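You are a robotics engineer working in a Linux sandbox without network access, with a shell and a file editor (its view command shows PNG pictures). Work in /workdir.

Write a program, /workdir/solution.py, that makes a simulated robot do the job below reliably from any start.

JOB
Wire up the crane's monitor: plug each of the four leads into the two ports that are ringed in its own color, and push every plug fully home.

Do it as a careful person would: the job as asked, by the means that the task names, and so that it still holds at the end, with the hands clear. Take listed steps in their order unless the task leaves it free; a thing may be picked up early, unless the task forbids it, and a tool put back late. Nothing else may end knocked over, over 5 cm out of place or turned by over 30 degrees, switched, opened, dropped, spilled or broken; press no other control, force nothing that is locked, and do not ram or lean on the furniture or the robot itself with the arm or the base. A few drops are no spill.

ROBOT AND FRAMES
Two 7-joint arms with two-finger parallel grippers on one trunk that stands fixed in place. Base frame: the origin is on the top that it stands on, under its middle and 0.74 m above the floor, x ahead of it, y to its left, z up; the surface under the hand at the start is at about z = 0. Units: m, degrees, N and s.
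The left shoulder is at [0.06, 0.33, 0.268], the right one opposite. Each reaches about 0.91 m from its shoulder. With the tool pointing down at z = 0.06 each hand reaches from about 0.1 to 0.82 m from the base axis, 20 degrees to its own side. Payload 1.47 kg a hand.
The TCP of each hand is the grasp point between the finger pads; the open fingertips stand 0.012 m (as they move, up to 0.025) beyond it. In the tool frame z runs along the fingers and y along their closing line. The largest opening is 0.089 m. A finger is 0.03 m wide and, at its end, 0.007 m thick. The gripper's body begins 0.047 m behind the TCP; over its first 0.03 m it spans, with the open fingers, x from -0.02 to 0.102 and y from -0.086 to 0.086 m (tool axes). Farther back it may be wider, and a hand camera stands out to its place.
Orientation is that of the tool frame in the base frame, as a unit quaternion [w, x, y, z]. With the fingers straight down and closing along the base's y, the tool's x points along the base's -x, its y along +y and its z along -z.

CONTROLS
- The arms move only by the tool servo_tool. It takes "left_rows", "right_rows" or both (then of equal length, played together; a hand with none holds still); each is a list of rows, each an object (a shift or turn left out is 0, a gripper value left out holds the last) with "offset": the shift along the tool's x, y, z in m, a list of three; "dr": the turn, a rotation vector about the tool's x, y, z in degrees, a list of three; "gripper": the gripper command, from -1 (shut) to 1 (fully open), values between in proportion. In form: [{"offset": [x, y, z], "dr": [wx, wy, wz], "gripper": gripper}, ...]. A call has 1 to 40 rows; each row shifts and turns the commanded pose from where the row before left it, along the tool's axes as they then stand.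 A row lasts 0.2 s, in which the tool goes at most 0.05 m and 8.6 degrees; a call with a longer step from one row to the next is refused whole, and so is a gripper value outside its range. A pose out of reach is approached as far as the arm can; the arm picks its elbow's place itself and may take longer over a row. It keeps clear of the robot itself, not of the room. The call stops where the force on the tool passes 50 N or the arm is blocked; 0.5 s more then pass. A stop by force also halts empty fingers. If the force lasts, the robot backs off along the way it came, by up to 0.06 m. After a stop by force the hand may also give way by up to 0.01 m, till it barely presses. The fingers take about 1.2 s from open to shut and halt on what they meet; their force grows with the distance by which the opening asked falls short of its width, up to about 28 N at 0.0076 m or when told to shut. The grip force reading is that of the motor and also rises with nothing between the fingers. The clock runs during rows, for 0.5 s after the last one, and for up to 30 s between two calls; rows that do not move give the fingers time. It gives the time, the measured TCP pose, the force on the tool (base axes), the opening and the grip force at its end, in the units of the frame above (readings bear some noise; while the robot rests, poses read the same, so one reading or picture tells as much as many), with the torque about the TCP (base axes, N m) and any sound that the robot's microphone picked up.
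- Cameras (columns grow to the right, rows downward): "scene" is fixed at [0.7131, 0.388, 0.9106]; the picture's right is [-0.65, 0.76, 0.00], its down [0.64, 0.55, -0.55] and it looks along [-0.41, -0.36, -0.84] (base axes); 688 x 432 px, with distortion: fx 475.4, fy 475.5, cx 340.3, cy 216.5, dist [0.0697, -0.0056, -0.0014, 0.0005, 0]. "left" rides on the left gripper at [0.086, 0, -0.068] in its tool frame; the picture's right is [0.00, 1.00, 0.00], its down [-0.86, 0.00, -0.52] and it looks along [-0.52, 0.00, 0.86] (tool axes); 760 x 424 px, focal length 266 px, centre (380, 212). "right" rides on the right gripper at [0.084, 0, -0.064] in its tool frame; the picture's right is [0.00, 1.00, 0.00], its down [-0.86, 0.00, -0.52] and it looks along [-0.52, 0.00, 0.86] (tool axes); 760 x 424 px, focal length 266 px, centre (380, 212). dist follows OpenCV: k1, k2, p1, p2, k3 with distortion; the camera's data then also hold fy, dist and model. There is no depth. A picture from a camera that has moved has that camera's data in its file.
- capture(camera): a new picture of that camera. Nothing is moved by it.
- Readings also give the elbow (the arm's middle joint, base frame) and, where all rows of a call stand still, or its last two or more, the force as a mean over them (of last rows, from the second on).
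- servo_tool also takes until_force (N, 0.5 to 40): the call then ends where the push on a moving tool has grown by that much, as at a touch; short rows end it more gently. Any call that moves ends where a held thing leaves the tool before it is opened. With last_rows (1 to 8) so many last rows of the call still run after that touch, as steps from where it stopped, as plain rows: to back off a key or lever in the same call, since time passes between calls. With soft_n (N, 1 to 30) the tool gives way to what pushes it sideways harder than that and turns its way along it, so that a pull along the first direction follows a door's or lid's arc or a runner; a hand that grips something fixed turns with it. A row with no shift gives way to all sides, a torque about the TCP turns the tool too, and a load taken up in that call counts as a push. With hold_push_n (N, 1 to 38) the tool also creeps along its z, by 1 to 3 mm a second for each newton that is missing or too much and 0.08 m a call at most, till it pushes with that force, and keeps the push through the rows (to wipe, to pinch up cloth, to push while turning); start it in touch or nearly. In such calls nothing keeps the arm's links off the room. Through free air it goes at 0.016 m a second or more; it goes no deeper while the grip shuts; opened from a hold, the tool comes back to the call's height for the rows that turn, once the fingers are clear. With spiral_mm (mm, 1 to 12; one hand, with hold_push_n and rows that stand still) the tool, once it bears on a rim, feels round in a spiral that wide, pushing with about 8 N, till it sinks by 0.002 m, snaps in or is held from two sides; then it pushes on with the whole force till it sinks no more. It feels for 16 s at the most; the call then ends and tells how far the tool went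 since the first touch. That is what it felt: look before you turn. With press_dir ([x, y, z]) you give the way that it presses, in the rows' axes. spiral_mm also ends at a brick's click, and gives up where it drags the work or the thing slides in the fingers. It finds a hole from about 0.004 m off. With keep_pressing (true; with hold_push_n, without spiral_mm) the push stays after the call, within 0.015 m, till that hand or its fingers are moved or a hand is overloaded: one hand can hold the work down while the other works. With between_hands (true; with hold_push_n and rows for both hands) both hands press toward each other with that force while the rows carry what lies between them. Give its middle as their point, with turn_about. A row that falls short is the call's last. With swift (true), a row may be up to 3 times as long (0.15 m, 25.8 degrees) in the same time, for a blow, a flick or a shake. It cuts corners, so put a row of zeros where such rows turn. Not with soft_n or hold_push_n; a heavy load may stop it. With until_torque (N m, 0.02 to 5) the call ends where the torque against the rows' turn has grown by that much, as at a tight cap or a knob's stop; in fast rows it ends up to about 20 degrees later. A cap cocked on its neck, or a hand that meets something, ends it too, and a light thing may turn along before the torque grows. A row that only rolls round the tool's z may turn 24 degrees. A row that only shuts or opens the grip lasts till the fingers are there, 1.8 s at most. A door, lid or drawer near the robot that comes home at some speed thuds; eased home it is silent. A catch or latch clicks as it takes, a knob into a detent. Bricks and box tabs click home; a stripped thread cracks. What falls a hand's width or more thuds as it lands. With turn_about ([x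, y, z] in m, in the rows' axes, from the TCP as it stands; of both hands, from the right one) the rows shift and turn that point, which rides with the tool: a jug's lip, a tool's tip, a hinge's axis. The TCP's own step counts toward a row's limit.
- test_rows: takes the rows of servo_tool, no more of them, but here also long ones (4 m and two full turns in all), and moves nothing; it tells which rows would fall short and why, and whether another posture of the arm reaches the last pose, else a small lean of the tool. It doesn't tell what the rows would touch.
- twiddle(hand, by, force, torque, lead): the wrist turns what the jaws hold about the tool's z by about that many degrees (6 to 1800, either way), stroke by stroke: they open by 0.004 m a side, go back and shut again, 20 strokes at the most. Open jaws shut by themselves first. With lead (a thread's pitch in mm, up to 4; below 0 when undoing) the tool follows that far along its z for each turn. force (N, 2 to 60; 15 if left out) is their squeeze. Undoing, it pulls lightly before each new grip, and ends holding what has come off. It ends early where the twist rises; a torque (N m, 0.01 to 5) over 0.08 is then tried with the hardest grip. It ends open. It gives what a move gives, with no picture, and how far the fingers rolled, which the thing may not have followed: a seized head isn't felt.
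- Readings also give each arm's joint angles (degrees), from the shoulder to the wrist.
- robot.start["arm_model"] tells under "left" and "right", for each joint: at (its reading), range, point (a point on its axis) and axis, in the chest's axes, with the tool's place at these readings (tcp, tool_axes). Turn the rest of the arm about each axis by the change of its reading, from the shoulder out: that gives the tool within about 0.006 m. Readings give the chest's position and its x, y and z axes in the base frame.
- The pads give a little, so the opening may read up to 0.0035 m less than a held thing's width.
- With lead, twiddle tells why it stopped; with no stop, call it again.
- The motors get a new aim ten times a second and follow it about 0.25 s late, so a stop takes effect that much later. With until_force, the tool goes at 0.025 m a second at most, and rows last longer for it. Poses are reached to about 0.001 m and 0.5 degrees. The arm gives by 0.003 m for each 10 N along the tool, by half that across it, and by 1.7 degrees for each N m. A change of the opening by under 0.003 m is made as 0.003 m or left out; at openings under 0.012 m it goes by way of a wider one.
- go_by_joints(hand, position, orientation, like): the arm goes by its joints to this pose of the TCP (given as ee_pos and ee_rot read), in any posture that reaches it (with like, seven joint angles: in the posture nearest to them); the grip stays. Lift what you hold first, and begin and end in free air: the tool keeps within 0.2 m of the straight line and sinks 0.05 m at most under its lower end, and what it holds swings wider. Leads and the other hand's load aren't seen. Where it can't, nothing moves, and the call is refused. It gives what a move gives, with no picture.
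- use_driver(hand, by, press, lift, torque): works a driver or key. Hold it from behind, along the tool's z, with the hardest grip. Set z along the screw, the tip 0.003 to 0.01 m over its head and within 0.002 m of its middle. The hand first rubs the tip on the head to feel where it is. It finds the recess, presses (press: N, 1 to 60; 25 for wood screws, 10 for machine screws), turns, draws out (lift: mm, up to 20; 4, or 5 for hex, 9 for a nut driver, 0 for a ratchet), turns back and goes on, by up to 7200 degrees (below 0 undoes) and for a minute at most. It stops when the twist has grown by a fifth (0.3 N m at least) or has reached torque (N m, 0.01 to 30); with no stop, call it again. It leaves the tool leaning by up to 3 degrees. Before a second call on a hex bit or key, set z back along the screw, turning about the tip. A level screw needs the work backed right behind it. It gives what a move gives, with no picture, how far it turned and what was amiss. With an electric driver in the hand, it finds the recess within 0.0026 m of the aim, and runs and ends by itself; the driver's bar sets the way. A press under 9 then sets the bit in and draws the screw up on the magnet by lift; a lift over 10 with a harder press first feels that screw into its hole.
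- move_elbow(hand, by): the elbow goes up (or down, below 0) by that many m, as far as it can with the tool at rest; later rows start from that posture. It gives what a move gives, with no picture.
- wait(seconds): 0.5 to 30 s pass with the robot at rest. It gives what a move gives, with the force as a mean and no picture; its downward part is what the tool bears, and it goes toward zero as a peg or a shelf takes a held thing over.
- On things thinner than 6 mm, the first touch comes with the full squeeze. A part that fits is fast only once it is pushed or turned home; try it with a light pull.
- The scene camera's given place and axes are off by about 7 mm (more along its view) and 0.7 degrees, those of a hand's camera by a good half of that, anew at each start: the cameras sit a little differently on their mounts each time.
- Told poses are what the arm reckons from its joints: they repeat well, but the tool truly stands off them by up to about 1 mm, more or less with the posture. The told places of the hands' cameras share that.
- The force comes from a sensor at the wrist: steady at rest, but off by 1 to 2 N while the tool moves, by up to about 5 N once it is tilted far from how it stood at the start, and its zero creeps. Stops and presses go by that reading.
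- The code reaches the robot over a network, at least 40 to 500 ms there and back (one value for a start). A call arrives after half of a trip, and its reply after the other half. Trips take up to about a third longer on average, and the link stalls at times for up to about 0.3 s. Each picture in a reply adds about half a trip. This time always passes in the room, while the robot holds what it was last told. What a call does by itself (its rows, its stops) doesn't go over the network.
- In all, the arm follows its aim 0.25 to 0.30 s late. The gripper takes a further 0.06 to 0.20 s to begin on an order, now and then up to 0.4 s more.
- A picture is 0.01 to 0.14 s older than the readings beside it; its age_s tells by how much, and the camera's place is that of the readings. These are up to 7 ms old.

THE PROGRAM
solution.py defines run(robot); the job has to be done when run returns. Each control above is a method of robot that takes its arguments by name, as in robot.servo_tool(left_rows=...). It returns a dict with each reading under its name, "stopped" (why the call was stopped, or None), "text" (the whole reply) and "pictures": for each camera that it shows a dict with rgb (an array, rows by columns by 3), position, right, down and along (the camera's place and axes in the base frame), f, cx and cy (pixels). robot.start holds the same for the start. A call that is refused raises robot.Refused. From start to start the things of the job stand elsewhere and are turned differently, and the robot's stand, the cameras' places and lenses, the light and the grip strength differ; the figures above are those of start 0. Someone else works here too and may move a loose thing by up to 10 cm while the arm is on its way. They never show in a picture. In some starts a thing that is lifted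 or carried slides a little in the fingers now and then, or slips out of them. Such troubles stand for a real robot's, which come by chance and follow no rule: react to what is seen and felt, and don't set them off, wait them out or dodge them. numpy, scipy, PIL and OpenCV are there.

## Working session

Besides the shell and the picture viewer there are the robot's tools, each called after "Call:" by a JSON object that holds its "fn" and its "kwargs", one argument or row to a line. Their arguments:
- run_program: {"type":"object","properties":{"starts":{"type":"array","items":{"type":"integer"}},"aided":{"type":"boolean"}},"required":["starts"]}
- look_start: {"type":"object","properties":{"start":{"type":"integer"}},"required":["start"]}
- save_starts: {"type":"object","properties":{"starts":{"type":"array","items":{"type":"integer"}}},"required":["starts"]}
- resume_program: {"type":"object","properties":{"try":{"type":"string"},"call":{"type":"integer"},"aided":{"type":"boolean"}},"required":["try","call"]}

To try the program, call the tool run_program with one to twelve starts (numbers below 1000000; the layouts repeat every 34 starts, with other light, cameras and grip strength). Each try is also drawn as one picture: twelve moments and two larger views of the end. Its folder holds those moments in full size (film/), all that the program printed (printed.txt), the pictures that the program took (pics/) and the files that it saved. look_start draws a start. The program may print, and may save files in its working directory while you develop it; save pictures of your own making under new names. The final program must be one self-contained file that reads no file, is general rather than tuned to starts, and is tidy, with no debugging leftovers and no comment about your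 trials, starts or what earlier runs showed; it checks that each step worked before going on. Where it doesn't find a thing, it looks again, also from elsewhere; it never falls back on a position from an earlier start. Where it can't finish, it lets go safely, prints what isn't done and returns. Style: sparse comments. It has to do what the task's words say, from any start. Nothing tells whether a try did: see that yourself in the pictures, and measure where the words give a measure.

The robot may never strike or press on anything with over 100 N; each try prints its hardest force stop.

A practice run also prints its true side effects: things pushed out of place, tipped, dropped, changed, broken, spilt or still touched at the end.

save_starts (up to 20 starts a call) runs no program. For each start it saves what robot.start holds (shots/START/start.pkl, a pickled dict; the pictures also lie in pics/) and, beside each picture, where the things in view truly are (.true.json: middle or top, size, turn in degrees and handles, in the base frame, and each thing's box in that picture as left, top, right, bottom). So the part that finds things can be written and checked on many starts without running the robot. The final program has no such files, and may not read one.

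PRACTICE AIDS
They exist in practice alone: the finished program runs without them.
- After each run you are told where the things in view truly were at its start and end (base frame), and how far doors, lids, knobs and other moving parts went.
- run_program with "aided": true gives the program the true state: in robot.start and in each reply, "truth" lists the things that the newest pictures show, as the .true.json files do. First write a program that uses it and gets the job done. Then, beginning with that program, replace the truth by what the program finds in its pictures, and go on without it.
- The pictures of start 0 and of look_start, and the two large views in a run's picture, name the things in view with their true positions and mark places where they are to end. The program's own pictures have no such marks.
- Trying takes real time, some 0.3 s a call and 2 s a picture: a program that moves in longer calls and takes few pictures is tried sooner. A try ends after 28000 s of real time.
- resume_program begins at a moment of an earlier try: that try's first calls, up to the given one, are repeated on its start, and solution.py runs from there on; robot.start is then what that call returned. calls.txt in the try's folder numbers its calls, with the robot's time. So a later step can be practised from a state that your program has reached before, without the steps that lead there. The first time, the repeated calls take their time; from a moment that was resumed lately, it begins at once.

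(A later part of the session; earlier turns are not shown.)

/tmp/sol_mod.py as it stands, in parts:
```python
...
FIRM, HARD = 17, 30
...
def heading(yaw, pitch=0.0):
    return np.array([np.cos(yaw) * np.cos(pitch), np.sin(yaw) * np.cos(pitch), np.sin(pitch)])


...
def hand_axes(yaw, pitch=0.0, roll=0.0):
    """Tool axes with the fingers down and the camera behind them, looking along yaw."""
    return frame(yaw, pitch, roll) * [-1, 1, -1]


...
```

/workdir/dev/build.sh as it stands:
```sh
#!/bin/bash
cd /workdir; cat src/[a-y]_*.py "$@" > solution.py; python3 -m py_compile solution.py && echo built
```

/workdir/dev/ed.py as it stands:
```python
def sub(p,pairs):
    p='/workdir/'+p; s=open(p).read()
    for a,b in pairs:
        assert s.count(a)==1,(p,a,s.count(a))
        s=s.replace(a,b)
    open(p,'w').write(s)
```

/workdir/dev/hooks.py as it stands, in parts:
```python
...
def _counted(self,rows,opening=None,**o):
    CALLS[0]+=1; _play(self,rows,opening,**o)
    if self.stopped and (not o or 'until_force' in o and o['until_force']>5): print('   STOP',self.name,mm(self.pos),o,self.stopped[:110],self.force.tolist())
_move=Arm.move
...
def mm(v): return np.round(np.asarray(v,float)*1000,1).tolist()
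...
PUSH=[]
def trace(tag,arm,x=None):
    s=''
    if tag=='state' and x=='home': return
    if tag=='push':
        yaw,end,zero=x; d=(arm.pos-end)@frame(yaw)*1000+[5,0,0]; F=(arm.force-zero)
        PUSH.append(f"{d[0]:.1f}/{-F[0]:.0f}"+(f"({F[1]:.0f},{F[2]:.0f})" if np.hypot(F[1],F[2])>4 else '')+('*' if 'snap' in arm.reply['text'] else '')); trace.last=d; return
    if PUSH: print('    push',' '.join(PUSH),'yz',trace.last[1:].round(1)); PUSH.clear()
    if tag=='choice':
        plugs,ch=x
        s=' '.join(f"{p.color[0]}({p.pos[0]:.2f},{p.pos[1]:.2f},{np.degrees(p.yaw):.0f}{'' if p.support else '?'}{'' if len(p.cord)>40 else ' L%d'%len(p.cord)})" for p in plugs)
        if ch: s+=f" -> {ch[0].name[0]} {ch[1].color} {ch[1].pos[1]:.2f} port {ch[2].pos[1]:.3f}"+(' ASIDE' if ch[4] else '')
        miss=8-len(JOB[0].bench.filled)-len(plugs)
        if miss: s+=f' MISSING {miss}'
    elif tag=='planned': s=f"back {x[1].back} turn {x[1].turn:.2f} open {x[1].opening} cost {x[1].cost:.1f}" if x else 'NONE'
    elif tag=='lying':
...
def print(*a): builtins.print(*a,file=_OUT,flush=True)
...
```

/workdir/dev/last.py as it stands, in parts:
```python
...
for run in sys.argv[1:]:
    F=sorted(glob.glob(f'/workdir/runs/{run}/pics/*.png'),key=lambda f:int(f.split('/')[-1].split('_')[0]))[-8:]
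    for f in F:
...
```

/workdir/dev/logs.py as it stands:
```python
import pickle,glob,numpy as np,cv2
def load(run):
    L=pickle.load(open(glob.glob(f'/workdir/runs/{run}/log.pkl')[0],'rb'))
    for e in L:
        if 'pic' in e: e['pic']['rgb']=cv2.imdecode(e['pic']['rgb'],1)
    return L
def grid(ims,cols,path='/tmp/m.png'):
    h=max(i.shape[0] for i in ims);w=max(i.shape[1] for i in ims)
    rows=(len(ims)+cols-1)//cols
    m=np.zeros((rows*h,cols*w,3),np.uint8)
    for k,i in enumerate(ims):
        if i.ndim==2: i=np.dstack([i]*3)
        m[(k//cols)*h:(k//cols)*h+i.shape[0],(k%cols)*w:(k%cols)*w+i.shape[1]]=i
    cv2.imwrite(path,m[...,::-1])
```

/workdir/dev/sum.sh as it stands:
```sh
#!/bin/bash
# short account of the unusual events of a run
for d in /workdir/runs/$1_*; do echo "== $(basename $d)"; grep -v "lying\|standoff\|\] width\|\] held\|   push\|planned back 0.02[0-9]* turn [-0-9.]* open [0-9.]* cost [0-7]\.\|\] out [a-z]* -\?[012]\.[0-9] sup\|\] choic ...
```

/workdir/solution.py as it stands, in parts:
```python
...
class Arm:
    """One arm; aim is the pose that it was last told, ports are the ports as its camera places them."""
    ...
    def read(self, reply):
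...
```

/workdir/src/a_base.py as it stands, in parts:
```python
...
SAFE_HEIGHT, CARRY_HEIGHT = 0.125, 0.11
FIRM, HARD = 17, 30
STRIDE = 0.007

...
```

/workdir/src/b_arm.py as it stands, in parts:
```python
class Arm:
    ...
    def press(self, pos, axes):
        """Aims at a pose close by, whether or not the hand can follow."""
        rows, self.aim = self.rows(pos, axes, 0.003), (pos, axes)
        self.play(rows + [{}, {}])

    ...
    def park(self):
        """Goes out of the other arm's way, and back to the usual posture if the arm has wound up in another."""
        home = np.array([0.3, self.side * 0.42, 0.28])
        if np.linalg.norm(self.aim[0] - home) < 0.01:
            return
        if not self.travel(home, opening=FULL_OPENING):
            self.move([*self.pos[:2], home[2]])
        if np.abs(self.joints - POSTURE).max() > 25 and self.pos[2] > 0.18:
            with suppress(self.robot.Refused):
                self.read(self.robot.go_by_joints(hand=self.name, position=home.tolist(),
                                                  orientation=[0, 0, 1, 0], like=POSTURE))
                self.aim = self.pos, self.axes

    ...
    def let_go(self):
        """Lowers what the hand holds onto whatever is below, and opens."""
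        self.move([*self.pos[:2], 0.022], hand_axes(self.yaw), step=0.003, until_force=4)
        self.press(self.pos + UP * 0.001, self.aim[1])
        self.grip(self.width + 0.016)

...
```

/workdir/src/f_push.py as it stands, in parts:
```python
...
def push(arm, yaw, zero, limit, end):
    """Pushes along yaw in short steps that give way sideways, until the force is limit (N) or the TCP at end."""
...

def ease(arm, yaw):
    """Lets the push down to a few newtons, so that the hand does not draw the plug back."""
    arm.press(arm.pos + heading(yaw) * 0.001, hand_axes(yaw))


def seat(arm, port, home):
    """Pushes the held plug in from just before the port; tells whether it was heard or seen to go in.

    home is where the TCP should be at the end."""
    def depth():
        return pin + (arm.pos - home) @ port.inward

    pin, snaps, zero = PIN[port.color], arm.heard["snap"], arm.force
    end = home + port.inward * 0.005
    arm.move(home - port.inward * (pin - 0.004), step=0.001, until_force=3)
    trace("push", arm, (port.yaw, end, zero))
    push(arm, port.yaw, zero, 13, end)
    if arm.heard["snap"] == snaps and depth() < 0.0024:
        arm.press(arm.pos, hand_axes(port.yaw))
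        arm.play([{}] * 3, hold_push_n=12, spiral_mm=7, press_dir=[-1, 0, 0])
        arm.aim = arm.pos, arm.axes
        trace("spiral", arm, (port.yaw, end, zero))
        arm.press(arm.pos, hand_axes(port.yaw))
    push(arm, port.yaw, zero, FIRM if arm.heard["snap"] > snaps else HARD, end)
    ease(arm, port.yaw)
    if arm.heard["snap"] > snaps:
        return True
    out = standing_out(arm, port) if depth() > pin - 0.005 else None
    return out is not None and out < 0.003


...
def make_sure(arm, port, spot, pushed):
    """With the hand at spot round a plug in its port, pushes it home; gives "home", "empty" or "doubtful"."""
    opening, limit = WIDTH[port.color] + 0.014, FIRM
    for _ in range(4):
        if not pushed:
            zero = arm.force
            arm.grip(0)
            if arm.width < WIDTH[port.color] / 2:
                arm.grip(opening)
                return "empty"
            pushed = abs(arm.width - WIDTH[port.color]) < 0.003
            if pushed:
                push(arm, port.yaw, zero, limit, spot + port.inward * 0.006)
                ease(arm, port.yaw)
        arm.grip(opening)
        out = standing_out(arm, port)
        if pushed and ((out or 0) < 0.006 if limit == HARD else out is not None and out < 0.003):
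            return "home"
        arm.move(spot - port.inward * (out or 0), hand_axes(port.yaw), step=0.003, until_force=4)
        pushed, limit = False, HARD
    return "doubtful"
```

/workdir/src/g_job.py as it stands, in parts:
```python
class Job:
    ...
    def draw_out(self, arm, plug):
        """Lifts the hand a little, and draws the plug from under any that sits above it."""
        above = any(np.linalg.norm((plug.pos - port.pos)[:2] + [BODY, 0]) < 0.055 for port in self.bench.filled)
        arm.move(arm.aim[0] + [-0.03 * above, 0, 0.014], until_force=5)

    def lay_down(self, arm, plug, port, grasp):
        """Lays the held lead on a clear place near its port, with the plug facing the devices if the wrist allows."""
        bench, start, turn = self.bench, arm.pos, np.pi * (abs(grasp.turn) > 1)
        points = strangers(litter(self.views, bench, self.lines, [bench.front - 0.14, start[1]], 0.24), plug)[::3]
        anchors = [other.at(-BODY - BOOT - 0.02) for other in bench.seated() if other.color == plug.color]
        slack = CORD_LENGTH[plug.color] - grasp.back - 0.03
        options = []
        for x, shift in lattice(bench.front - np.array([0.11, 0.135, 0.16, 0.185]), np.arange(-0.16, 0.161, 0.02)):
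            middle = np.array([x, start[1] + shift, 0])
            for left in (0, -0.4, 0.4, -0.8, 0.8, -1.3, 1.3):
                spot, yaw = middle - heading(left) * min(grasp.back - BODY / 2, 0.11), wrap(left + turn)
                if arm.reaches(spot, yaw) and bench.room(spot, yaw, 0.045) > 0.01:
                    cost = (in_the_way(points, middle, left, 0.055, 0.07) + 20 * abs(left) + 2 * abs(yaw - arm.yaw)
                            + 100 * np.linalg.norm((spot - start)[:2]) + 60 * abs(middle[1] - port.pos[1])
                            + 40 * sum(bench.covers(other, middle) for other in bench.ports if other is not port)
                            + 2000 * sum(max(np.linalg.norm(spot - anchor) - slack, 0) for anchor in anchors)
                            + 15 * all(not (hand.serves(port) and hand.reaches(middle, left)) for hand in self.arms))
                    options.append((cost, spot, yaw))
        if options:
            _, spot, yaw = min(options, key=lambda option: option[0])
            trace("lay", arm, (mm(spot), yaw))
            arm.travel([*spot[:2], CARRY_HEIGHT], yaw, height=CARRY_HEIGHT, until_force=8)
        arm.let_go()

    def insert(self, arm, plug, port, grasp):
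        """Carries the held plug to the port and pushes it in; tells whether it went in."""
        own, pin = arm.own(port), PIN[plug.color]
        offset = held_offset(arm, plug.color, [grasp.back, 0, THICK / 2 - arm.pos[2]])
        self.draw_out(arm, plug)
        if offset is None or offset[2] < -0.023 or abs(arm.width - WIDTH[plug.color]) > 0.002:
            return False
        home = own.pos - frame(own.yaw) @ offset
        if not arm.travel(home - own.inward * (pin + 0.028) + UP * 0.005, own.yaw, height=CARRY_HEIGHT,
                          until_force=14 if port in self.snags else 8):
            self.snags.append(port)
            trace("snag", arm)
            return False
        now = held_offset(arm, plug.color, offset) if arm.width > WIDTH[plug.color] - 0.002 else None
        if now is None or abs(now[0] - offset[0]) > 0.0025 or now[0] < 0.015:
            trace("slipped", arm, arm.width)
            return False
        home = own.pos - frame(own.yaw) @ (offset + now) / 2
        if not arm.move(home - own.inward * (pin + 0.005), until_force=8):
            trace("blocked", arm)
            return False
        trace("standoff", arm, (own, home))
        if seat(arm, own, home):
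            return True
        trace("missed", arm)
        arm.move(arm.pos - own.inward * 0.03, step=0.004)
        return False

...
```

```bash
cd /workdir; python3 - <<'EOF'
import sys; sys.path.insert(0,'dev')
from ed import sub
sub('src/f_push.py',[
('''def ease(arm, yaw):
    """Lets the push down to a few newtons, so that the hand does not draw the plug back."""
    arm.press(arm.pos + heading(yaw) * 0.001, hand_axes(yaw))
''','''def push_home(arm, yaw, zero, limit, end):
    """Pushes, then eases off to a few newtons; pushes again if easing off drew the plug back."""
    for _ in range(4):
        push(arm, yaw, zero, limit, end)
        deepest = arm.pos
        arm.press(deepest + heading(yaw) * 0.003, hand_axes(yaw))
        trace("ease", arm, ((deepest - arm.pos) @ heading(yaw), zero))
        if (deepest - arm.pos) @ heading(yaw) < 0.0008:
            break
'''),
('''    push(arm, port.yaw, zero, FIRM if arm.heard["snap"] > snaps else HARD, end)
    ease(arm, port.yaw)
''','''    push_home(arm, port.yaw, zero, FIRM if arm.heard["snap"] > snaps else HARD, end)
'''),
('''                push(arm, port.yaw, zero, limit, spot + port.inward * 0.006)
                ease(arm, port.yaw)
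''','''                push_home(arm, port.yaw, zero, limit, spot + port.inward * 0.006)
'''),
])
sub('dev/hooks.py',[("    if PUSH: print(","""    if tag=='ease':
        PUSH.append(f"| ease {x[0]*1000:.1f}/{(x[1]-arm.force)[0]:.0f} q2={arm.joints[1]:.0f}")
        if x[0]>0.0008: print('   DREW BACK',mm(x[0]),arm.joints.tolist())
        return
    if PUSH: print(""")])
EOF
sed -n 1,60p src/f_push.py | sed -n 12,60p; dev/build.sh dev/hooks.py
```

```text
def push(arm, yaw, zero, limit, end):
    """Pushes along yaw in short steps that give way sideways, until the force is limit (N) or the TCP at end."""
    axes, snaps = frame(yaw), arm.heard["snap"]
    for _ in range(16):
        force = (arm.force - zero) @ axes
        if arm.heard["snap"] > snaps:
            limit = min(limit, FIRM)
        if -force[0] >= limit or (arm.pos - end) @ axes[:, 0] > 0:
            break
        step = np.clip(0.0006 * (limit + force[0]), 0.001, 0.003), *np.clip(0.00022 * force[1:], -0.002, 0.002)
        arm.press(arm.aim[0] + axes @ step, hand_axes(yaw))
        trace("push", arm, (yaw, end, zero))


def push_home(arm, yaw, zero, limit, end):
    """Pushes, then eases off to a few newtons; pushes again if easing off drew the plug back."""
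    for _ in range(4):
        push(arm, yaw, zero, limit, end)
        deepest = arm.pos
        arm.press(deepest + heading(yaw) * 0.003, hand_axes(yaw))
        trace("ease", arm, ((deepest - arm.pos) @ heading(yaw), zero))
        if (deepest - arm.pos) @ heading(yaw) < 0.0008:
            break


def seat(arm, port, home):
    """Pushes the held plug in from just before the port; tells whether it was heard or seen to go in.

    home is where the TCP should be at the end."""
    def depth():
        return pin + (arm.pos - home) @ port.inward

    pin, snaps, zero = PIN[port.color], arm.heard["snap"], arm.force
    end = home + port.inward * 0.005
    arm.move(home - port.inward * (pin - 0.004), step=0.001, until_force=3)
    trace("push", arm, (port.yaw, end, zero))
    push(arm, port.yaw, zero, 13, end)
    if arm.heard["snap"] == snaps and depth() < 0.0024:
        arm.press(arm.pos, hand_axes(port.yaw))
        arm.play([{}] * 3, hold_push_n=12, spiral_mm=7, press_dir=[-1, 0, 0])
        arm.aim = arm.pos, arm.axes
        trace("spiral", arm, (port.yaw, end, zero))
        arm.press(arm.pos, hand_axes(port.yaw))
    push_home(arm, port.yaw, zero, FIRM if arm.heard["snap"] > snaps else HARD, end)
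    if arm.heard["snap"] > snaps:
        return True
    out = standing_out(arm, port) if depth() > pin - 0.005 else None
built
```

Call:
{"fn": "run_program", "kwargs": {
  "starts": [32,20,27,5],
  "aided": true
}}

```text
start 32: the program ran to its end; ended at 854 s after 498 calls; force stops 0; side effects: none; picture: runs/030_start32/film.png
truly, at the start (base frame, m): yellow lead middle [0.302, 0.256, 0.003]; yellow plug middle [0.41, 0.293, 0.006], turned -92.0 degrees; yellow plug middle [0.408, 0.213, 0.006], turned -92.0 degrees; red lead middle [0.186, -0.026, 0.003]; red plug middle [0.339, 0.044, 0.006], turned -109.0 degrees; red plug middle [0.262, -0.175, 0.006], turned -107.0 degrees; blue lead middle [0.25, -0.176, 0.003]; blue plug middle [0.346, -0.107, 0.006], turned -77.0 degrees; blue plug middle [0.367, -0.195, 0.006], turned -77.0 degrees; green lead middle [0.3, -0.385, 0.003]; green plug middle [0.384, -0.305, 0.006], turned -66.0 degrees; green plug middle [0.416, -0.378, 0.006], turned -66.0 degrees
truly, at the end (base frame, m): yellow lead middle [0.332, 0.172, 0.022]; yellow plug middle [0.435, 0.23, 0.045], turned -90.0 degrees; yellow plug middle [0.435, 0.115, 0.045], turned -90.0 degrees; red lead middle [0.342, 0.117, 0.028]; red plug middle [0.435, 0.3, 0.044], turned -90.0 degrees; red plug middle [0.435, -0.065, 0.046], turned -91.0 degrees; blue lead middle [0.333, -0.034, 0.022]; blue plug middle [0.435, 0.055, 0.045], turned -90.0 degrees; blue plug middle [0.434, -0.125, 0.045], turned -90.0 degrees; green lead middle [0.333, -0.255, 0.022]; green plug middle [0.437, -0.185, 0.045], turned -90.0 degrees; green plug middle [0.437, -0.325, 0.044], turned -90.0 degrees
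FILLED 8 sure 8 failed 1 calls 391 pics 109

start 20: the program ran to its end; ended at 874 s after 509 calls; force stops 0; side effects: none; picture: runs/030_start20/film.png
truly, at the start (base frame, m): yellow lead middle [0.257, 0.397, 0.003]; yellow plug middle [0.358, 0.45, 0.006], turned -83.0 degrees; yellow plug middle [0.368, 0.37, 0.006], turned -83.0 degrees; red lead middle [0.219, 0.174, 0.002]; red plug middle [0.288, 0.326, 0.006], turned -68.0 degrees; red plug middle [0.376, 0.114, 0.006], turned -68.0 degrees; blue lead middle [0.273, 0.0, 0.003]; blue plug middle [0.386, 0.037, 0.006], turned -94.0 degrees; blue plug middle [0.38, -0.053, 0.006], turned -94.0 degrees; green lead middle [0.238, -0.106, 0.003]; green plug middle [0.353, -0.124, 0.006], turned -119.0 degrees; green plug middle [0.313, -0.194, 0.006], turned -119.0 degrees
truly, at the end (base frame, m): yellow lead middle [0.334, 0.339, 0.023]; yellow plug middle [0.435, 0.38, 0.045], turned -91.0 degrees; yellow plug middle [0.435, 0.265, 0.045], turned -90.0 degrees; red lead middle [0.342, 0.264, 0.026]; red plug middle [0.435, 0.45, 0.045], turned -91.0 degrees; red plug middle [0.435, 0.085, 0.045], turned -90.0 degrees; blue lead middle [0.333, 0.115, 0.022]; blue plug middle [0.435, 0.205, 0.045], turned -90.0 degrees; blue plug middle [0.435, 0.025, 0.045], turned -90.0 degrees; green lead middle [0.334, -0.104, 0.023]; green plug middle [0.437, -0.035, 0.045], turned -90.0 degrees; green plug middle [0.437, -0.175, 0.045], turned -90.0 degrees
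FILLED 8 sure 8 failed 2 calls 396 pics 115

start 27: the program ran to its end; ended at 804 s after 498 calls; force stops 0; side effects: none; picture: runs/030_start27/film.png
truly, at the start (base frame, m): yellow lead middle [0.306, 0.259, 0.003]; yellow plug middle [0.415, 0.292, 0.006], turned -94.0 degrees; yellow plug middle [0.41, 0.212, 0.006], turned -94.0 degrees; red lead middle [0.225, 0.073, 0.003]; red plug middle [0.371, 0.155, 0.006], turned -104.0 degrees; red plug middle [0.315, -0.067, 0.006], turned -105.0 degrees; blue lead middle [0.275, -0.067, 0.003]; blue plug middle [0.382, -0.014, 0.006], turned -86.0 degrees; blue plug middle [0.388, -0.104, 0.006], turned -86.0 degrees; green lead middle [0.283, -0.243, 0.003]; green plug middle [0.358, -0.155, 0.006], turned -61.0 degrees; green plug middle [0.398, -0.225, 0.006], turned -61.0 degrees
truly, at the end (base frame, m): yellow lead middle [0.332, 0.172, 0.023]; yellow plug middle [0.435, 0.23, 0.045], turned -90.0 degrees; yellow plug middle [0.435, 0.115, 0.045], turned -90.0 degrees; red lead middle [0.342, 0.117, 0.026]; red plug middle [0.435, 0.3, 0.045], turned -90.0 degrees; red plug middle [0.435, -0.065, 0.045], turned -90.0 degrees; blue lead middle [0.333, -0.035, 0.022]; blue plug middle [0.435, 0.055, 0.045], turned -90.0 degrees; blue plug middle [0.434, -0.125, 0.045], turned -90.0 degrees; green lead middle [0.333, -0.256, 0.023]; green plug middle [0.437, -0.185, 0.045], turned -90.0 degrees; green plug middle [0.437, -0.325, 0.045], turned -90.0 degrees
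FILLED 8 sure 8 failed 1 calls 391 pics 109

start 5: the program ran to its end; ended at 902 s after 514 calls; force stops 0; side effects: none; picture: runs/030_start5/film.png
truly, at the start (base frame, m): yellow lead middle [0.215, 0.249, 0.003]; yellow plug middle [0.286, 0.338, 0.006], turned -59.0 degrees; yellow plug middle [0.327, 0.27, 0.006], turned -59.0 degrees; red lead middle [0.193, 0.029, 0.002]; red plug middle [0.266, 0.174, 0.006], turned -66.0 degrees; red plug middle [0.354, -0.034, 0.006], turned -76.0 degrees; blue lead middle [0.294, -0.142, 0.003]; blue plug middle [0.415, -0.143, 0.006], turned -105.0 degrees; blue plug middle [0.377, -0.224, 0.006], turned -114.0 degrees; green lead middle [0.319, -0.428, 0.003]; green plug middle [0.394, -0.339, 0.006], turned -61.0 degrees; green plug middle [0.433, -0.409, 0.006], turned -61.0 degrees
truly, at the end (base frame, m): yellow lead middle [0.333, 0.17, 0.024]; yellow plug middle [0.435, 0.23, 0.045], turned -90.0 degrees; yellow plug middle [0.435, 0.115, 0.045], turned -90.0 degrees; red lead middle [0.347, 0.115, 0.017]; red plug middle [0.435, 0.3, 0.045], turned -90.0 degrees; red plug middle [0.435, -0.065, 0.045], turned -89.0 degrees; blue lead middle [0.333, -0.035, 0.022]; blue plug middle [0.435, 0.055, 0.045], turned -90.0 degrees; blue plug middle [0.434, -0.125, 0.045], turned -90.0 degrees; green lead middle [0.334, -0.254, 0.023]; green plug middle [0.437, -0.185, 0.045], turned -90.0 degrees; green plug middle [0.437, -0.325, 0.045], turned -90.0 degrees
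FILLED 8 sure 8 failed 2 calls 403 pics 113
```

```bash
cd /workdir; dev/sum.sh 030 150 | grep -v "POSTURE\|snag None"; grep -ho "| ease [^ ]* q2=[-0-9]*" runs/030*/trace.txt | awk '{print $3,$4}' | sort -t= -k2 -n | tr '\n' ';'; echo; grep -h "\] out" runs/030*/trace.txt | awk '{print $4}' | sort -n | tr '\n' ' '; python3 - <<'EOF'
import sys; sys.path.insert(0,'/workdir/dev')
from logs import *
for run in ('030_start32','030_start20'):
    print([round(e['pos'][0]*1000,1) for e in load(run) if e['tag']=='standing_out'])
EOF
ls runs/024_start20/pics/*.png | wc -l; awk '{print $4}' runs/024_start20/calls.txt | sort | uniq -c
```

```text
== 030_start20
[225/81] planned back 0.021 turn 0.00 open 0.032 cost 8.1
[258/90] planned back 0.005 turn 0.00 open 0.024 cost 15.5
[266/91] lay ([298.9, 431.4, 0.0], (0.0)) at [297.1, 331.4, 43.5]
   STOP left [299.9, 402.5, 109.0] {'until_force': 8}  [3.2, -2.9, -1.4]
[279/96] planned back 0.005 turn 0.00 open 0.024 cost 18.0
[287/97] lay ([298.9, 434.1, 0.0], (0.0)) at [297.9, 414.1, 43.6]
== 030_start27
   RESET left [[20.7, -52.8, -28.2, 144.1, -22.1, 85.8, -175.4]]
   SHORT left [407.5, 282.7, 32.2] [-5.0, 0.5, -1.0] 18 [54.3, 2.4, -45.7, 154.1, 2.9, 24.8, -155.9] []
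== 030_start32
   RESET left [[20.5, -53.2, -28.1, 144.5, -22.1, 85.5, -175.3]]
[59/31] out yellow 4.6 sup 0.73 true [450.0, 115.0, 45.0] 0.0 tilt 90
[279/91] planned back 0.075 turn 0.00 open 0.032 cost 15.9
[286/91] lay ([276.7, -19.7, 0.0], (0.0)) at [260.9, 20.3, 39.3]
== 030_start5
[125/54] planned back 0.021 turn 0.00 open 0.041 cost 9.1
[191/72] planned back 0.061 turn 0.00 open 0.032 cost 14.1
[198/72] lay ([291.5, -337.6, 0.0], (0.0)) at [390.3, -357.6, 39.7]
[243/86] planned back 0.021 turn -0.17 open 0.029 cost 8.0
   STOP left [259.8, 171.0, 27.8] {} stopped in row 6 (left hand): the held thing left the tool; the commanded pose is now the measured one [-0.1, 0.4
[275/95] planned back 0.061 turn 0.00 open 0.032 cost 14.1
[282/95] lay ([291.5, 344.4, 0.0], (0.0)) at [289.3, 284.4, 39.6]
0.1/13 q2=-80;0.3/8 q2=-66;0.3/7 q2=-56;0.1/12 q2=-47;0.2/7 q2=-46;0.3/5 q2=-44;0.3/6 q2=-42;0.2/11 q2=-41;0.2/7 q2=-39;0.2/7 q2=-39;0.3/4 q2=-36;0.3/6 q2=-36;0.4/1 q2=-36;0.3/4 q2=-35;0.2/7 q2=-28;0.3/8 q2=-28;0.2/7 q2=-24;0.2/7 q2=-24;0.2/7 q2=-22;0.2/8 q2=-22;0.2/9 q2=-19;0.2/7 q2=-18;0.2/10 q2=-17;0.5/5 q2=-16;0.3/3 q2=-14;0.2/8 q2=-12;0.1/17 q2=-7;0.3/9 q2=-3;0.4/10 q2=-2;0.4/9 q2=-2;0.2/8 q2=2;0.3/4 q2=2;0.2/10 q2=4;0.3/14 q2=4;0.3/8 q2=5;0.2/11 q2=6;0.3/7 q2=6;0.3/6 q2=8;0.3/7 q2=8;0.4/2 q2=8;0.2/5 q2=10;0.3/7 q2=10;0.4/6 q2=10;0.2/8 q2=11;0.2/11 q2=12;0.3/8 q2=13;0.7/6 q2=13;0.1/10 q2=14;0.2/7 q2=14;0.3/1 q2=14;0.2/6 q2=15;0.2/6 q2=15;0.2/5 q2=16;0.3/5 q2=16;0.3/6 q2=16;0.3/6 q2=16;0.2/7 q2=17;0.2/7 q2=19;0.3/6 q2=19;0.1/13 q2=20;0.3/-0 q2=20;
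-0.3 -0.2 -0.1 -0.0 0.0 0.0 0.1 0.1 0.2 0.2 0.3 0.3 0.3 0.4 0.4 0.4 0.4 0.5 0.5 0.5 0.5 0.5 0.6 0.6 0.6 0.6 0.6 0.6 0.7 0.7 0.7 0.7 0.7 0.7 0.7 0.8 0.8 0.8 0.8 0.8 0.9 0.9 0.9 1.0 1.1 1.1 1.1 1.1 1.2 1.3 1.5 1.5 1.7 1.7 2.0 2.1 2.2 2.3 2.5 2.8 4.6 [np.float64(428.4), np.float64(430.8), np.float64(428.2), np.float64(429.5), np.float64(429.7), np.float64(428.1), np.float64(429.9), np.float64(426.7), np.float64(426.7), np.float64(428.4), np.float64(426.8), np.float64(426.6), np.float64(429.6), np.float64(430.0), np.float64(431.8), np.float64(430.5)]
[np.float64(428.6), np.float64(427.5), np.float64(428.9), np.float64(428.3), np.float64(429.2), np.float64(427.7), np.float64(430.5), np.float64(428.1), np.float64(429.1), np.float64(430.0), np.float64(428.2), np.float64(428.6), np.float64(428.9), np.float64(431.9), np.float64(431.2)]
159
    156 capture
      1 go_by_joints
    610 servo_tool
```

```bash
cd /workdir; cat > dev/sheet.py <<'EOF'
import sys,glob,json; sys.path.insert(0,'/workdir/dev')
from logs import *
run,a,b=sys.argv[1],int(sys.argv[2]),int(sys.argv[3]); ims=[]
for f in sorted(glob.glob(f'/workdir/runs/{run}/pics/*.png'),key=lambda f:int(f.split('/')[-1].split('_')[0])):
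    n=int(f.split('/')[-1].split('_')[0]); J=json.load(open(f[:-3]+'json')); p=J.get('position') or J.get('camera',{}).get('position')
    if a<=n<=b and p[2]<0.2:
        im=cv2.resize(cv2.imread(f)[...,::-1][:,130:630],(300,254),interpolation=cv2.INTER_AREA)
        cv2.putText(im,f.split('/')[-1][:-4]+f' {p[0]:.2f} {p[1]:.2f} {p[2]:.3f}',(2,12),0,0.45,(255,0,255)); ims.append(im)
print(len(ims)); grid(ims[:36],6)
EOF
python3 dev/sheet.py 024_start20 330 730
```

```text
37
```

View /tmp/m.png

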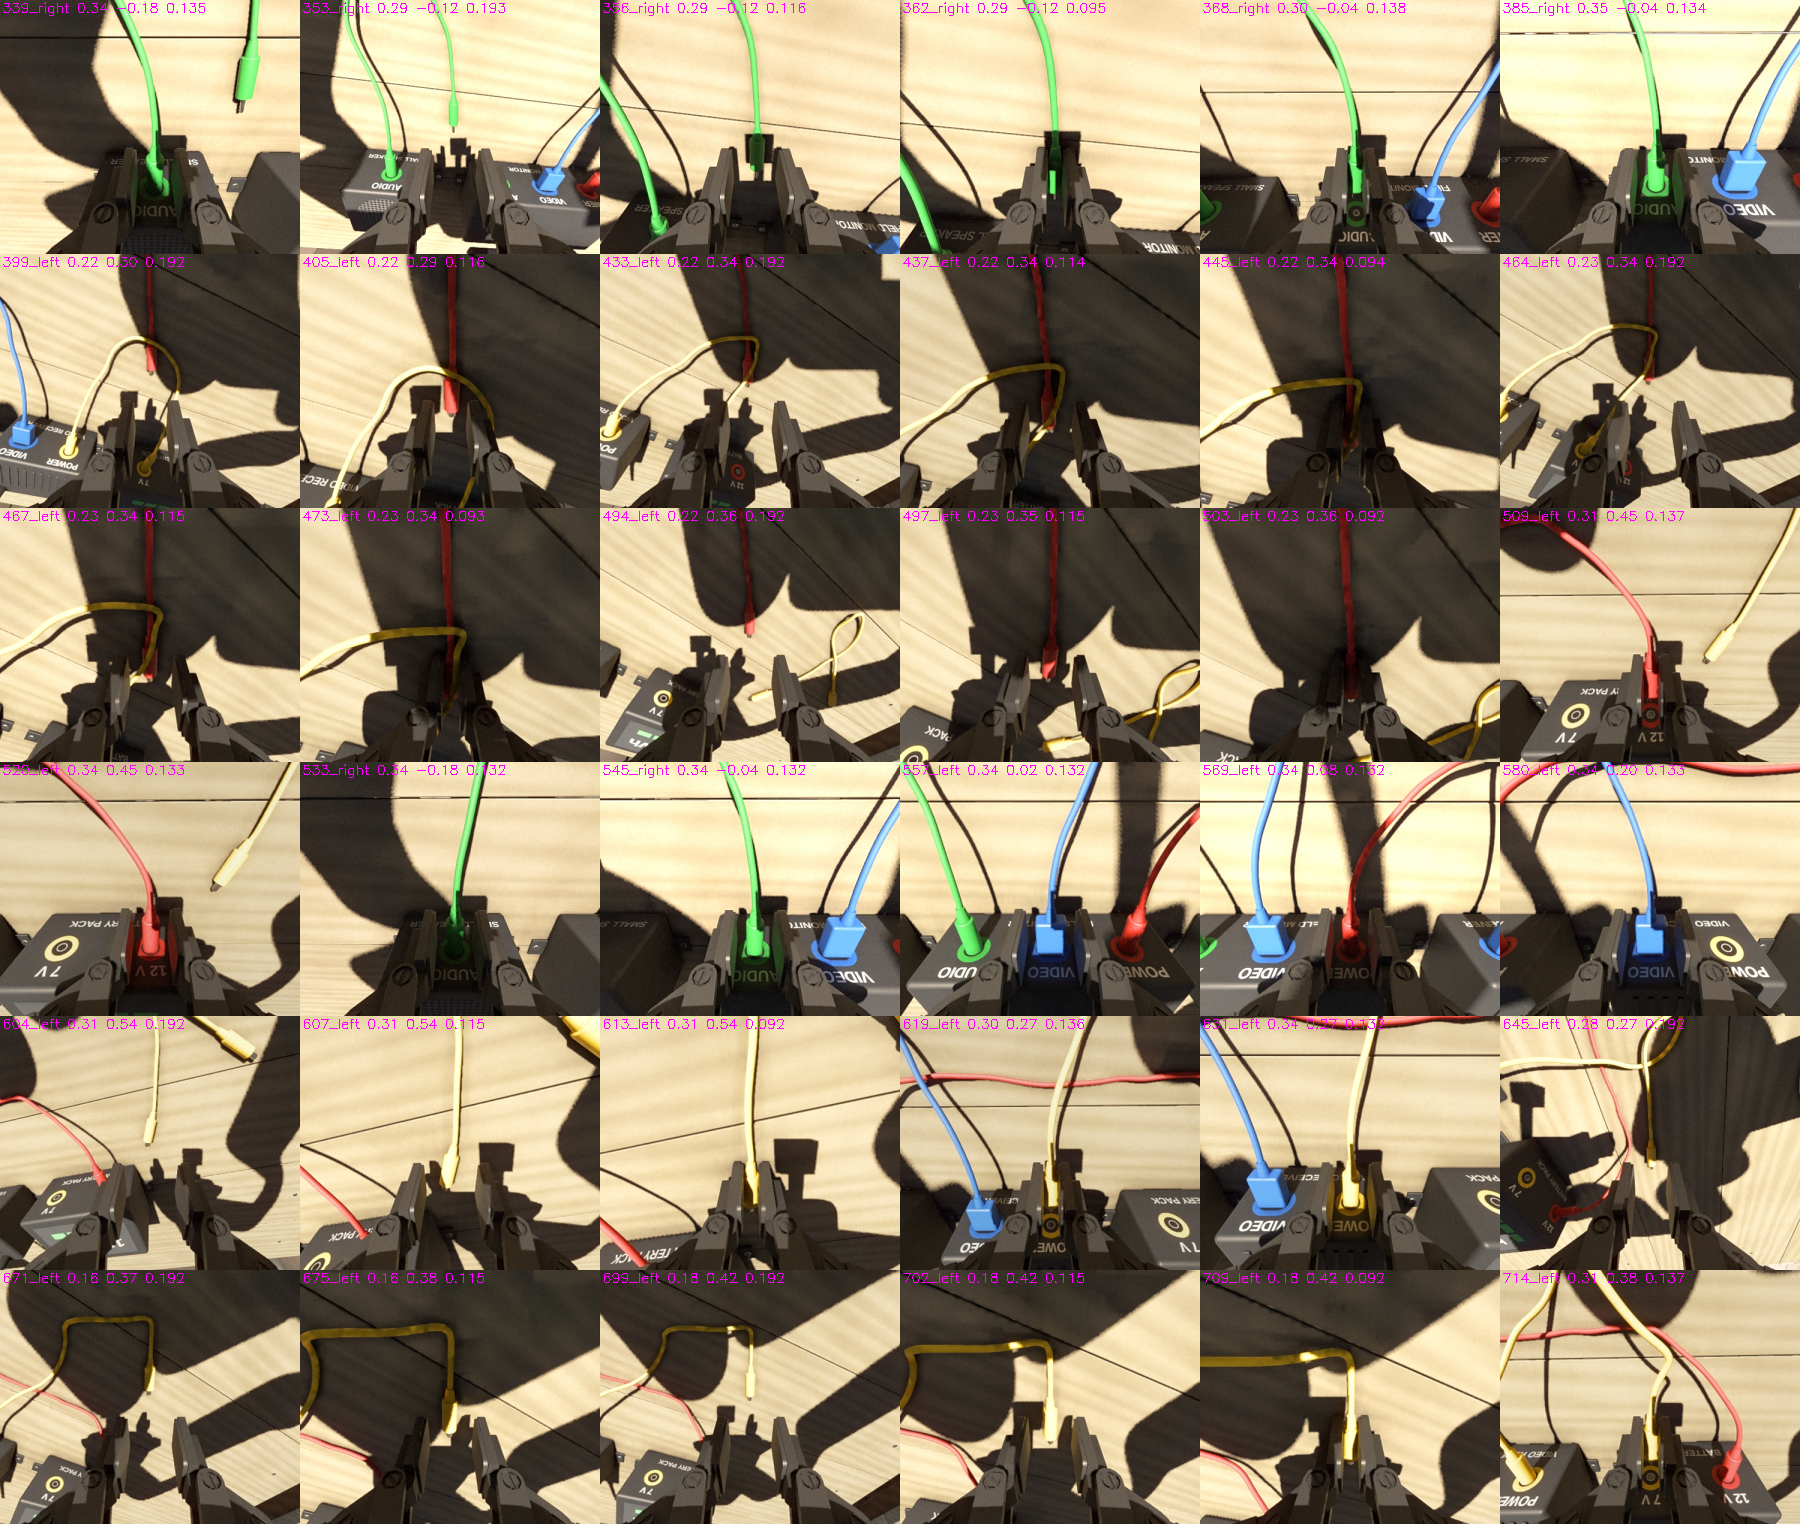

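```bash
cd /workdir; python3 - <<'EOF'
import glob
F=sorted(glob.glob('runs/024_start20/pics/*.png'),key=lambda f:int(f.split('/')[-1].split('_')[0]))
C=[l.split() for l in open('runs/024_start20/calls.txt')]
caps=[c for c in C if c[-1]=='capture']
F=F[-len(caps):]
for f,c in zip(F,caps):
    n=int(f.split('/')[-1].split('_')[0])
    if 460<n<500: print(f,c)
i=[int(c[0]) for f,c in zip(F,caps) if '/473_' in f][0]
print(C[i-3:i+14])
EOF
python3 - <<'EOF'
s=open('/workdir/dev/final_v1.py').read()
s+='''

def run(robot):
    arm=Arm(robot,"left")
    print([l for l in robot.start['text'].splitlines() if not l.startswith(('right','chest','left_j','left_el','left_tor'))])
    robot.capture(camera="left")
'''
open('/workdir/solution.py','w').write(s)
EOF
```

```text
runs/024_start20/pics/464_left.png ['413', '705.3', 's', 'capture']
runs/024_start20/pics/467_left.png ['416', '711.4', 's', 'capture']
runs/024_start20/pics/473_left.png ['422', '719.9', 's', 'capture']
runs/024_start20/pics/484_left.png ['432', '741.8', 's', 'capture']
runs/024_start20/pics/486_left.png ['434', '744.6', 's', 'capture']
runs/024_start20/pics/488_left.png ['436', '747.3', 's', 'capture']
runs/024_start20/pics/491_right.png ['439', '753.7', 's', 'capture']
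runs/024_start20/pics/494_left.png ['442', '760.2', 's', 'capture']
runs/024_start20/pics/497_left.png ['445', '766.3', 's', 'capture']
[['420', '718.5', 's', 'servo_tool'], ['421', '719.8', 's', 'servo_tool'], ['422', '719.9', 's', 'capture'], ['423', '721.6', 's', 'servo_tool'], ['424', '725.8', 's', 'servo_tool'], ['425', '727.9', 's', 'servo_tool'], ['426', '734.5', 's', 'servo_tool'], ['427', '735.7', 's', 'servo_tool'], ['428', '737.0', 's', 'servo_tool'], ['429', '738.6', 's', 'servo_tool'], ['430', '739.9', 's', 'servo_tool'], ['431', '741.7', 's', 'servo_tool'], ['432', '741.8', 's', 'capture'], ['433', '744.5', 's', 'servo_tool'], ['434', '744.6', 's', 'capture'], ['435', '747.2', 's', 'servo_tool'], ['436', '747.3', 's', 'capture']]
```

```bash
cd /workdir; python3 - <<'EOF'
s=open('/workdir/dev/final_v1.py').read()
s+='''

def run(robot):
    arm=Arm(robot,"left")
    print([l for l in robot.start['text'].splitlines() if not l.startswith(('right','chest','left_j','left_el','left_tor','left_ee_r'))])
    r=robot.capture(camera="left"); print([(t['name'],t['centre']) for t in r['truth'] if t['name'] in ('red plug','yellow plug')])
'''
open('/workdir/solution.py','w').write(s)
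EOF
```

```text
(no output)
```

Call:
{"fn": "resume_program", "kwargs": {
  "try": "024_start20",
  "call": 423,
  "aided": true
}}

```text
start 20: the program ran to its end; ended at 722 s after 1 calls; force stops 0; side effects: mon red lead a is still touched; mon yellow lead is still touched; picture: runs/031_start20/film.png
truly, at the start (base frame, m): yellow lead middle [0.257, 0.397, 0.003]; yellow plug middle [0.358, 0.45, 0.006], turned -83.0 degrees; yellow plug middle [0.368, 0.37, 0.006], turned -83.0 degrees; red lead middle [0.219, 0.174, 0.002]; red plug middle [0.288, 0.326, 0.006], turned -68.0 degrees; red plug middle [0.376, 0.114, 0.006], turned -68.0 degrees; blue lead middle [0.273, 0.0, 0.003]; blue plug middle [0.386, 0.037, 0.006], turned -94.0 degrees; blue plug middle [0.38, -0.053, 0.006], turned -94.0 degrees; green lead middle [0.238, -0.106, 0.003]; green plug middle [0.353, -0.124, 0.006], turned -119.0 degrees; green plug middle [0.313, -0.194, 0.006], turned -119.0 degrees
truly, at the end (base frame, m): yellow lead middle [0.331, 0.343, 0.038]; yellow plug middle [0.434, 0.38, 0.045], turned -90.0 degrees; yellow plug middle [0.433, 0.266, 0.045], turned -93.0 degrees; red lead middle [0.269, 0.205, 0.012]; red plug middle [0.304, 0.391, 0.02], turned -57.0 degrees; red plug middle [0.435, 0.085, 0.045], turned -90.0 degrees; blue lead middle [0.332, 0.115, 0.025]; blue plug middle [0.434, 0.205, 0.045], turned -90.0 degrees; blue plug middle [0.434, 0.025, 0.045], turned -90.0 degrees; green lead middle [0.334, -0.106, 0.023]; green plug middle [0.437, -0.035, 0.045], turned -90.0 degrees; green plug middle [0.437, -0.175, 0.045], turned -90.0 degrees
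['time: 721.6', 'left_ee_pos: [0.2995, 0.3878, 0.0402]', 'left_contact_force: [-0.5, -0.7, 0.0]', 'left_mean force: [-0.4, -0.33, -0.5]', 'left_gripper_width: 0.0118', 'left_grasp_force: 23.2', "left joints allow a turn about the tool's z of: [60.0, -360.0]"]
[('yellow plug', [0.434, 0.38, 0.045]), ('yellow plug', [0.433, 0.266, 0.045]), ('red plug', [0.304, 0.391, 0.02]), ('red plug', [0.435, 0.085, 0.045])]
```

Call:
{"fn": "resume_program", "kwargs": {
  "try": "024_start20",
  "call": 425,
  "aided": true
}}

```text
start 20: the program ran to its end; ended at 728 s after 1 calls; force stops 0; side effects: mon red lead a is still touched; mon yellow lead is still touched; picture: runs/032_start20/film.png
truly, at the start (base frame, m): yellow lead middle [0.257, 0.397, 0.003]; yellow plug middle [0.358, 0.45, 0.006], turned -83.0 degrees; yellow plug middle [0.368, 0.37, 0.006], turned -83.0 degrees; red lead middle [0.219, 0.174, 0.002]; red plug middle [0.288, 0.326, 0.006], turned -68.0 degrees; red plug middle [0.376, 0.114, 0.006], turned -68.0 degrees; blue lead middle [0.273, 0.0, 0.003]; blue plug middle [0.386, 0.037, 0.006], turned -94.0 degrees; blue plug middle [0.38, -0.053, 0.006], turned -94.0 degrees; green lead middle [0.238, -0.106, 0.003]; green plug middle [0.353, -0.124, 0.006], turned -119.0 degrees; green plug middle [0.313, -0.194, 0.006], turned -119.0 degrees
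truly, at the end (base frame, m): yellow lead middle [0.34, 0.361, 0.074]; yellow plug middle [0.434, 0.382, 0.049], turned -93.0 degrees; yellow plug middle [0.434, 0.268, 0.046], turned -100.0 degrees; red lead middle [0.279, 0.233, 0.03]; red plug middle [0.297, 0.413, 0.089], turned -79.0 degrees; red plug middle [0.435, 0.085, 0.045], turned -90.0 degrees; blue lead middle [0.333, 0.115, 0.022]; blue plug middle [0.434, 0.205, 0.045], turned -90.0 degrees; blue plug middle [0.434, 0.025, 0.045], turned -90.0 degrees; green lead middle [0.334, -0.106, 0.023]; green plug middle [0.437, -0.035, 0.045], turned -90.0 degrees; green plug middle [0.437, -0.175, 0.045], turned -90.0 degrees
['time: 727.9', 'left_ee_pos: [0.2908, 0.4124, 0.1089]', 'left_contact_force: [4.2, -2.2, -2.2]', 'left_gripper_width: 0.0118', 'left_grasp_force: 22.5', "left joints allow a turn about the tool's z of: [40.0, -360.0]", "stopped in row 5 (left hand): the force on the tool changed by as much as was asked; the commanded pose now lies on the row's line, as far along as the tool got"]
[('yellow plug', [0.434, 0.382, 0.049]), ('yellow plug', [0.434, 0.268, 0.046]), ('red plug', [0.297, 0.413, 0.089]), ('red plug', [0.435, 0.085, 0.045])]
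```

```bash
cd /workdir; python3 - <<'EOF'
import sys; sys.path.insert(0,'dev')
from ed import sub
sub('src/a_base.py',[("FIRM, HARD = 17, 30\n","# Forces in N: the most to pull on a cord at first, and the pushes on a plug.\nTUG, FIRM, HARD = 5, 17, 30\n")])
sub('src/g_job.py',[
("height=CARRY_HEIGHT, until_force=8)\n        arm.let_go()","height=CARRY_HEIGHT, until_force=TUG)\n        arm.let_go()"),
("until_force=14 if port in self.snags else 8):","until_force=min(1 + self.snags.count(port), 3) * TUG):"),
("[-0.03 * above, 0, 0.014], until_force=5)","[-0.03 * above, 0, 0.014], until_force=TUG)"),
])
sub('dev/hooks.py',[("o['until_force']>5","o['until_force']>=5")])
EOF
dev/build.sh dev/hooks.py; python3 -c "
L=[34*(1000+377*k)+l for k,l in enumerate((20,21,23,24,29,30,32,20))]; print(L,[n%34 for n in L])"
```

```text
built
[34020, 46839, 59659, 72478, 85301, 98120, 110940, 123746] [20, 21, 23, 24, 29, 30, 32, 20]
```

```bash
cd /workdir && ls && ls runs | tail -5 && cat dev/build.sh dev/final.sh dev/sum.sh && wc -l src/* && grep -n "TUG" src/*
```

```text
__pycache__
dev
pics
runs
shots
solution.py
src
start0
030_start27
030_start32
030_start5
031_start20
032_start20
#!/bin/bash
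cd /workdir; cat src/[a-y]_*.py "$@" > solution.py; python3 -m py_compile solution.py && echo built
#!/bin/bash
cd /workdir; cat src/[a-y]_*.py | grep -v '^ *trace(' > solution.py; python3 -m py_compile solution.py && echo built final
#!/bin/bash
# short account of the unusual events of a run
for d in /workdir/runs/$1_*; do echo "== $(basename $d)"; grep -v "lying\|standoff\|\] width\|\] held\|   push\|planned back 0.02[0-9]* turn [-0-9.]* open [0-9.]* cost [0-7]\.\|\] out [a-z]* -\?[012]\.[0-9] sup\|\] choice $\|spiral.*it sank" $d/trace.txt | sed -E 's/\] choice [^?]* ->/] ->/; s/stopped in row . ....?.? hand.: the force on the tool changed by as much as was asked; the commanded pose now l?i?//; s/np.float64//' | grep -v '\] -> [lr] [a-z]* [-0-9.]* port [-0-9.]*$' | cut -c1-${2:-150}; done
  148 src/a_base.py
  125 src/b_arm.py
  135 src/c_ports.py
  158 src/d_plugs.py
  201 src/e_bench.py
   94 src/f_push.py
  299 src/g_job.py
 1160 total
src/a_base.py:27:TUG, FIRM, HARD = 5, 17, 30
src/g_job.py:171:        arm.move(arm.aim[0] + [-0.03 * above, 0, 0.014], until_force=TUG)
src/g_job.py:194:            arm.travel([*spot[:2], CARRY_HEIGHT], yaw, height=CARRY_HEIGHT, until_force=TUG)
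src/g_job.py:206:                          until_force=min(1 + self.snags.count(port), 3) * TUG):
```

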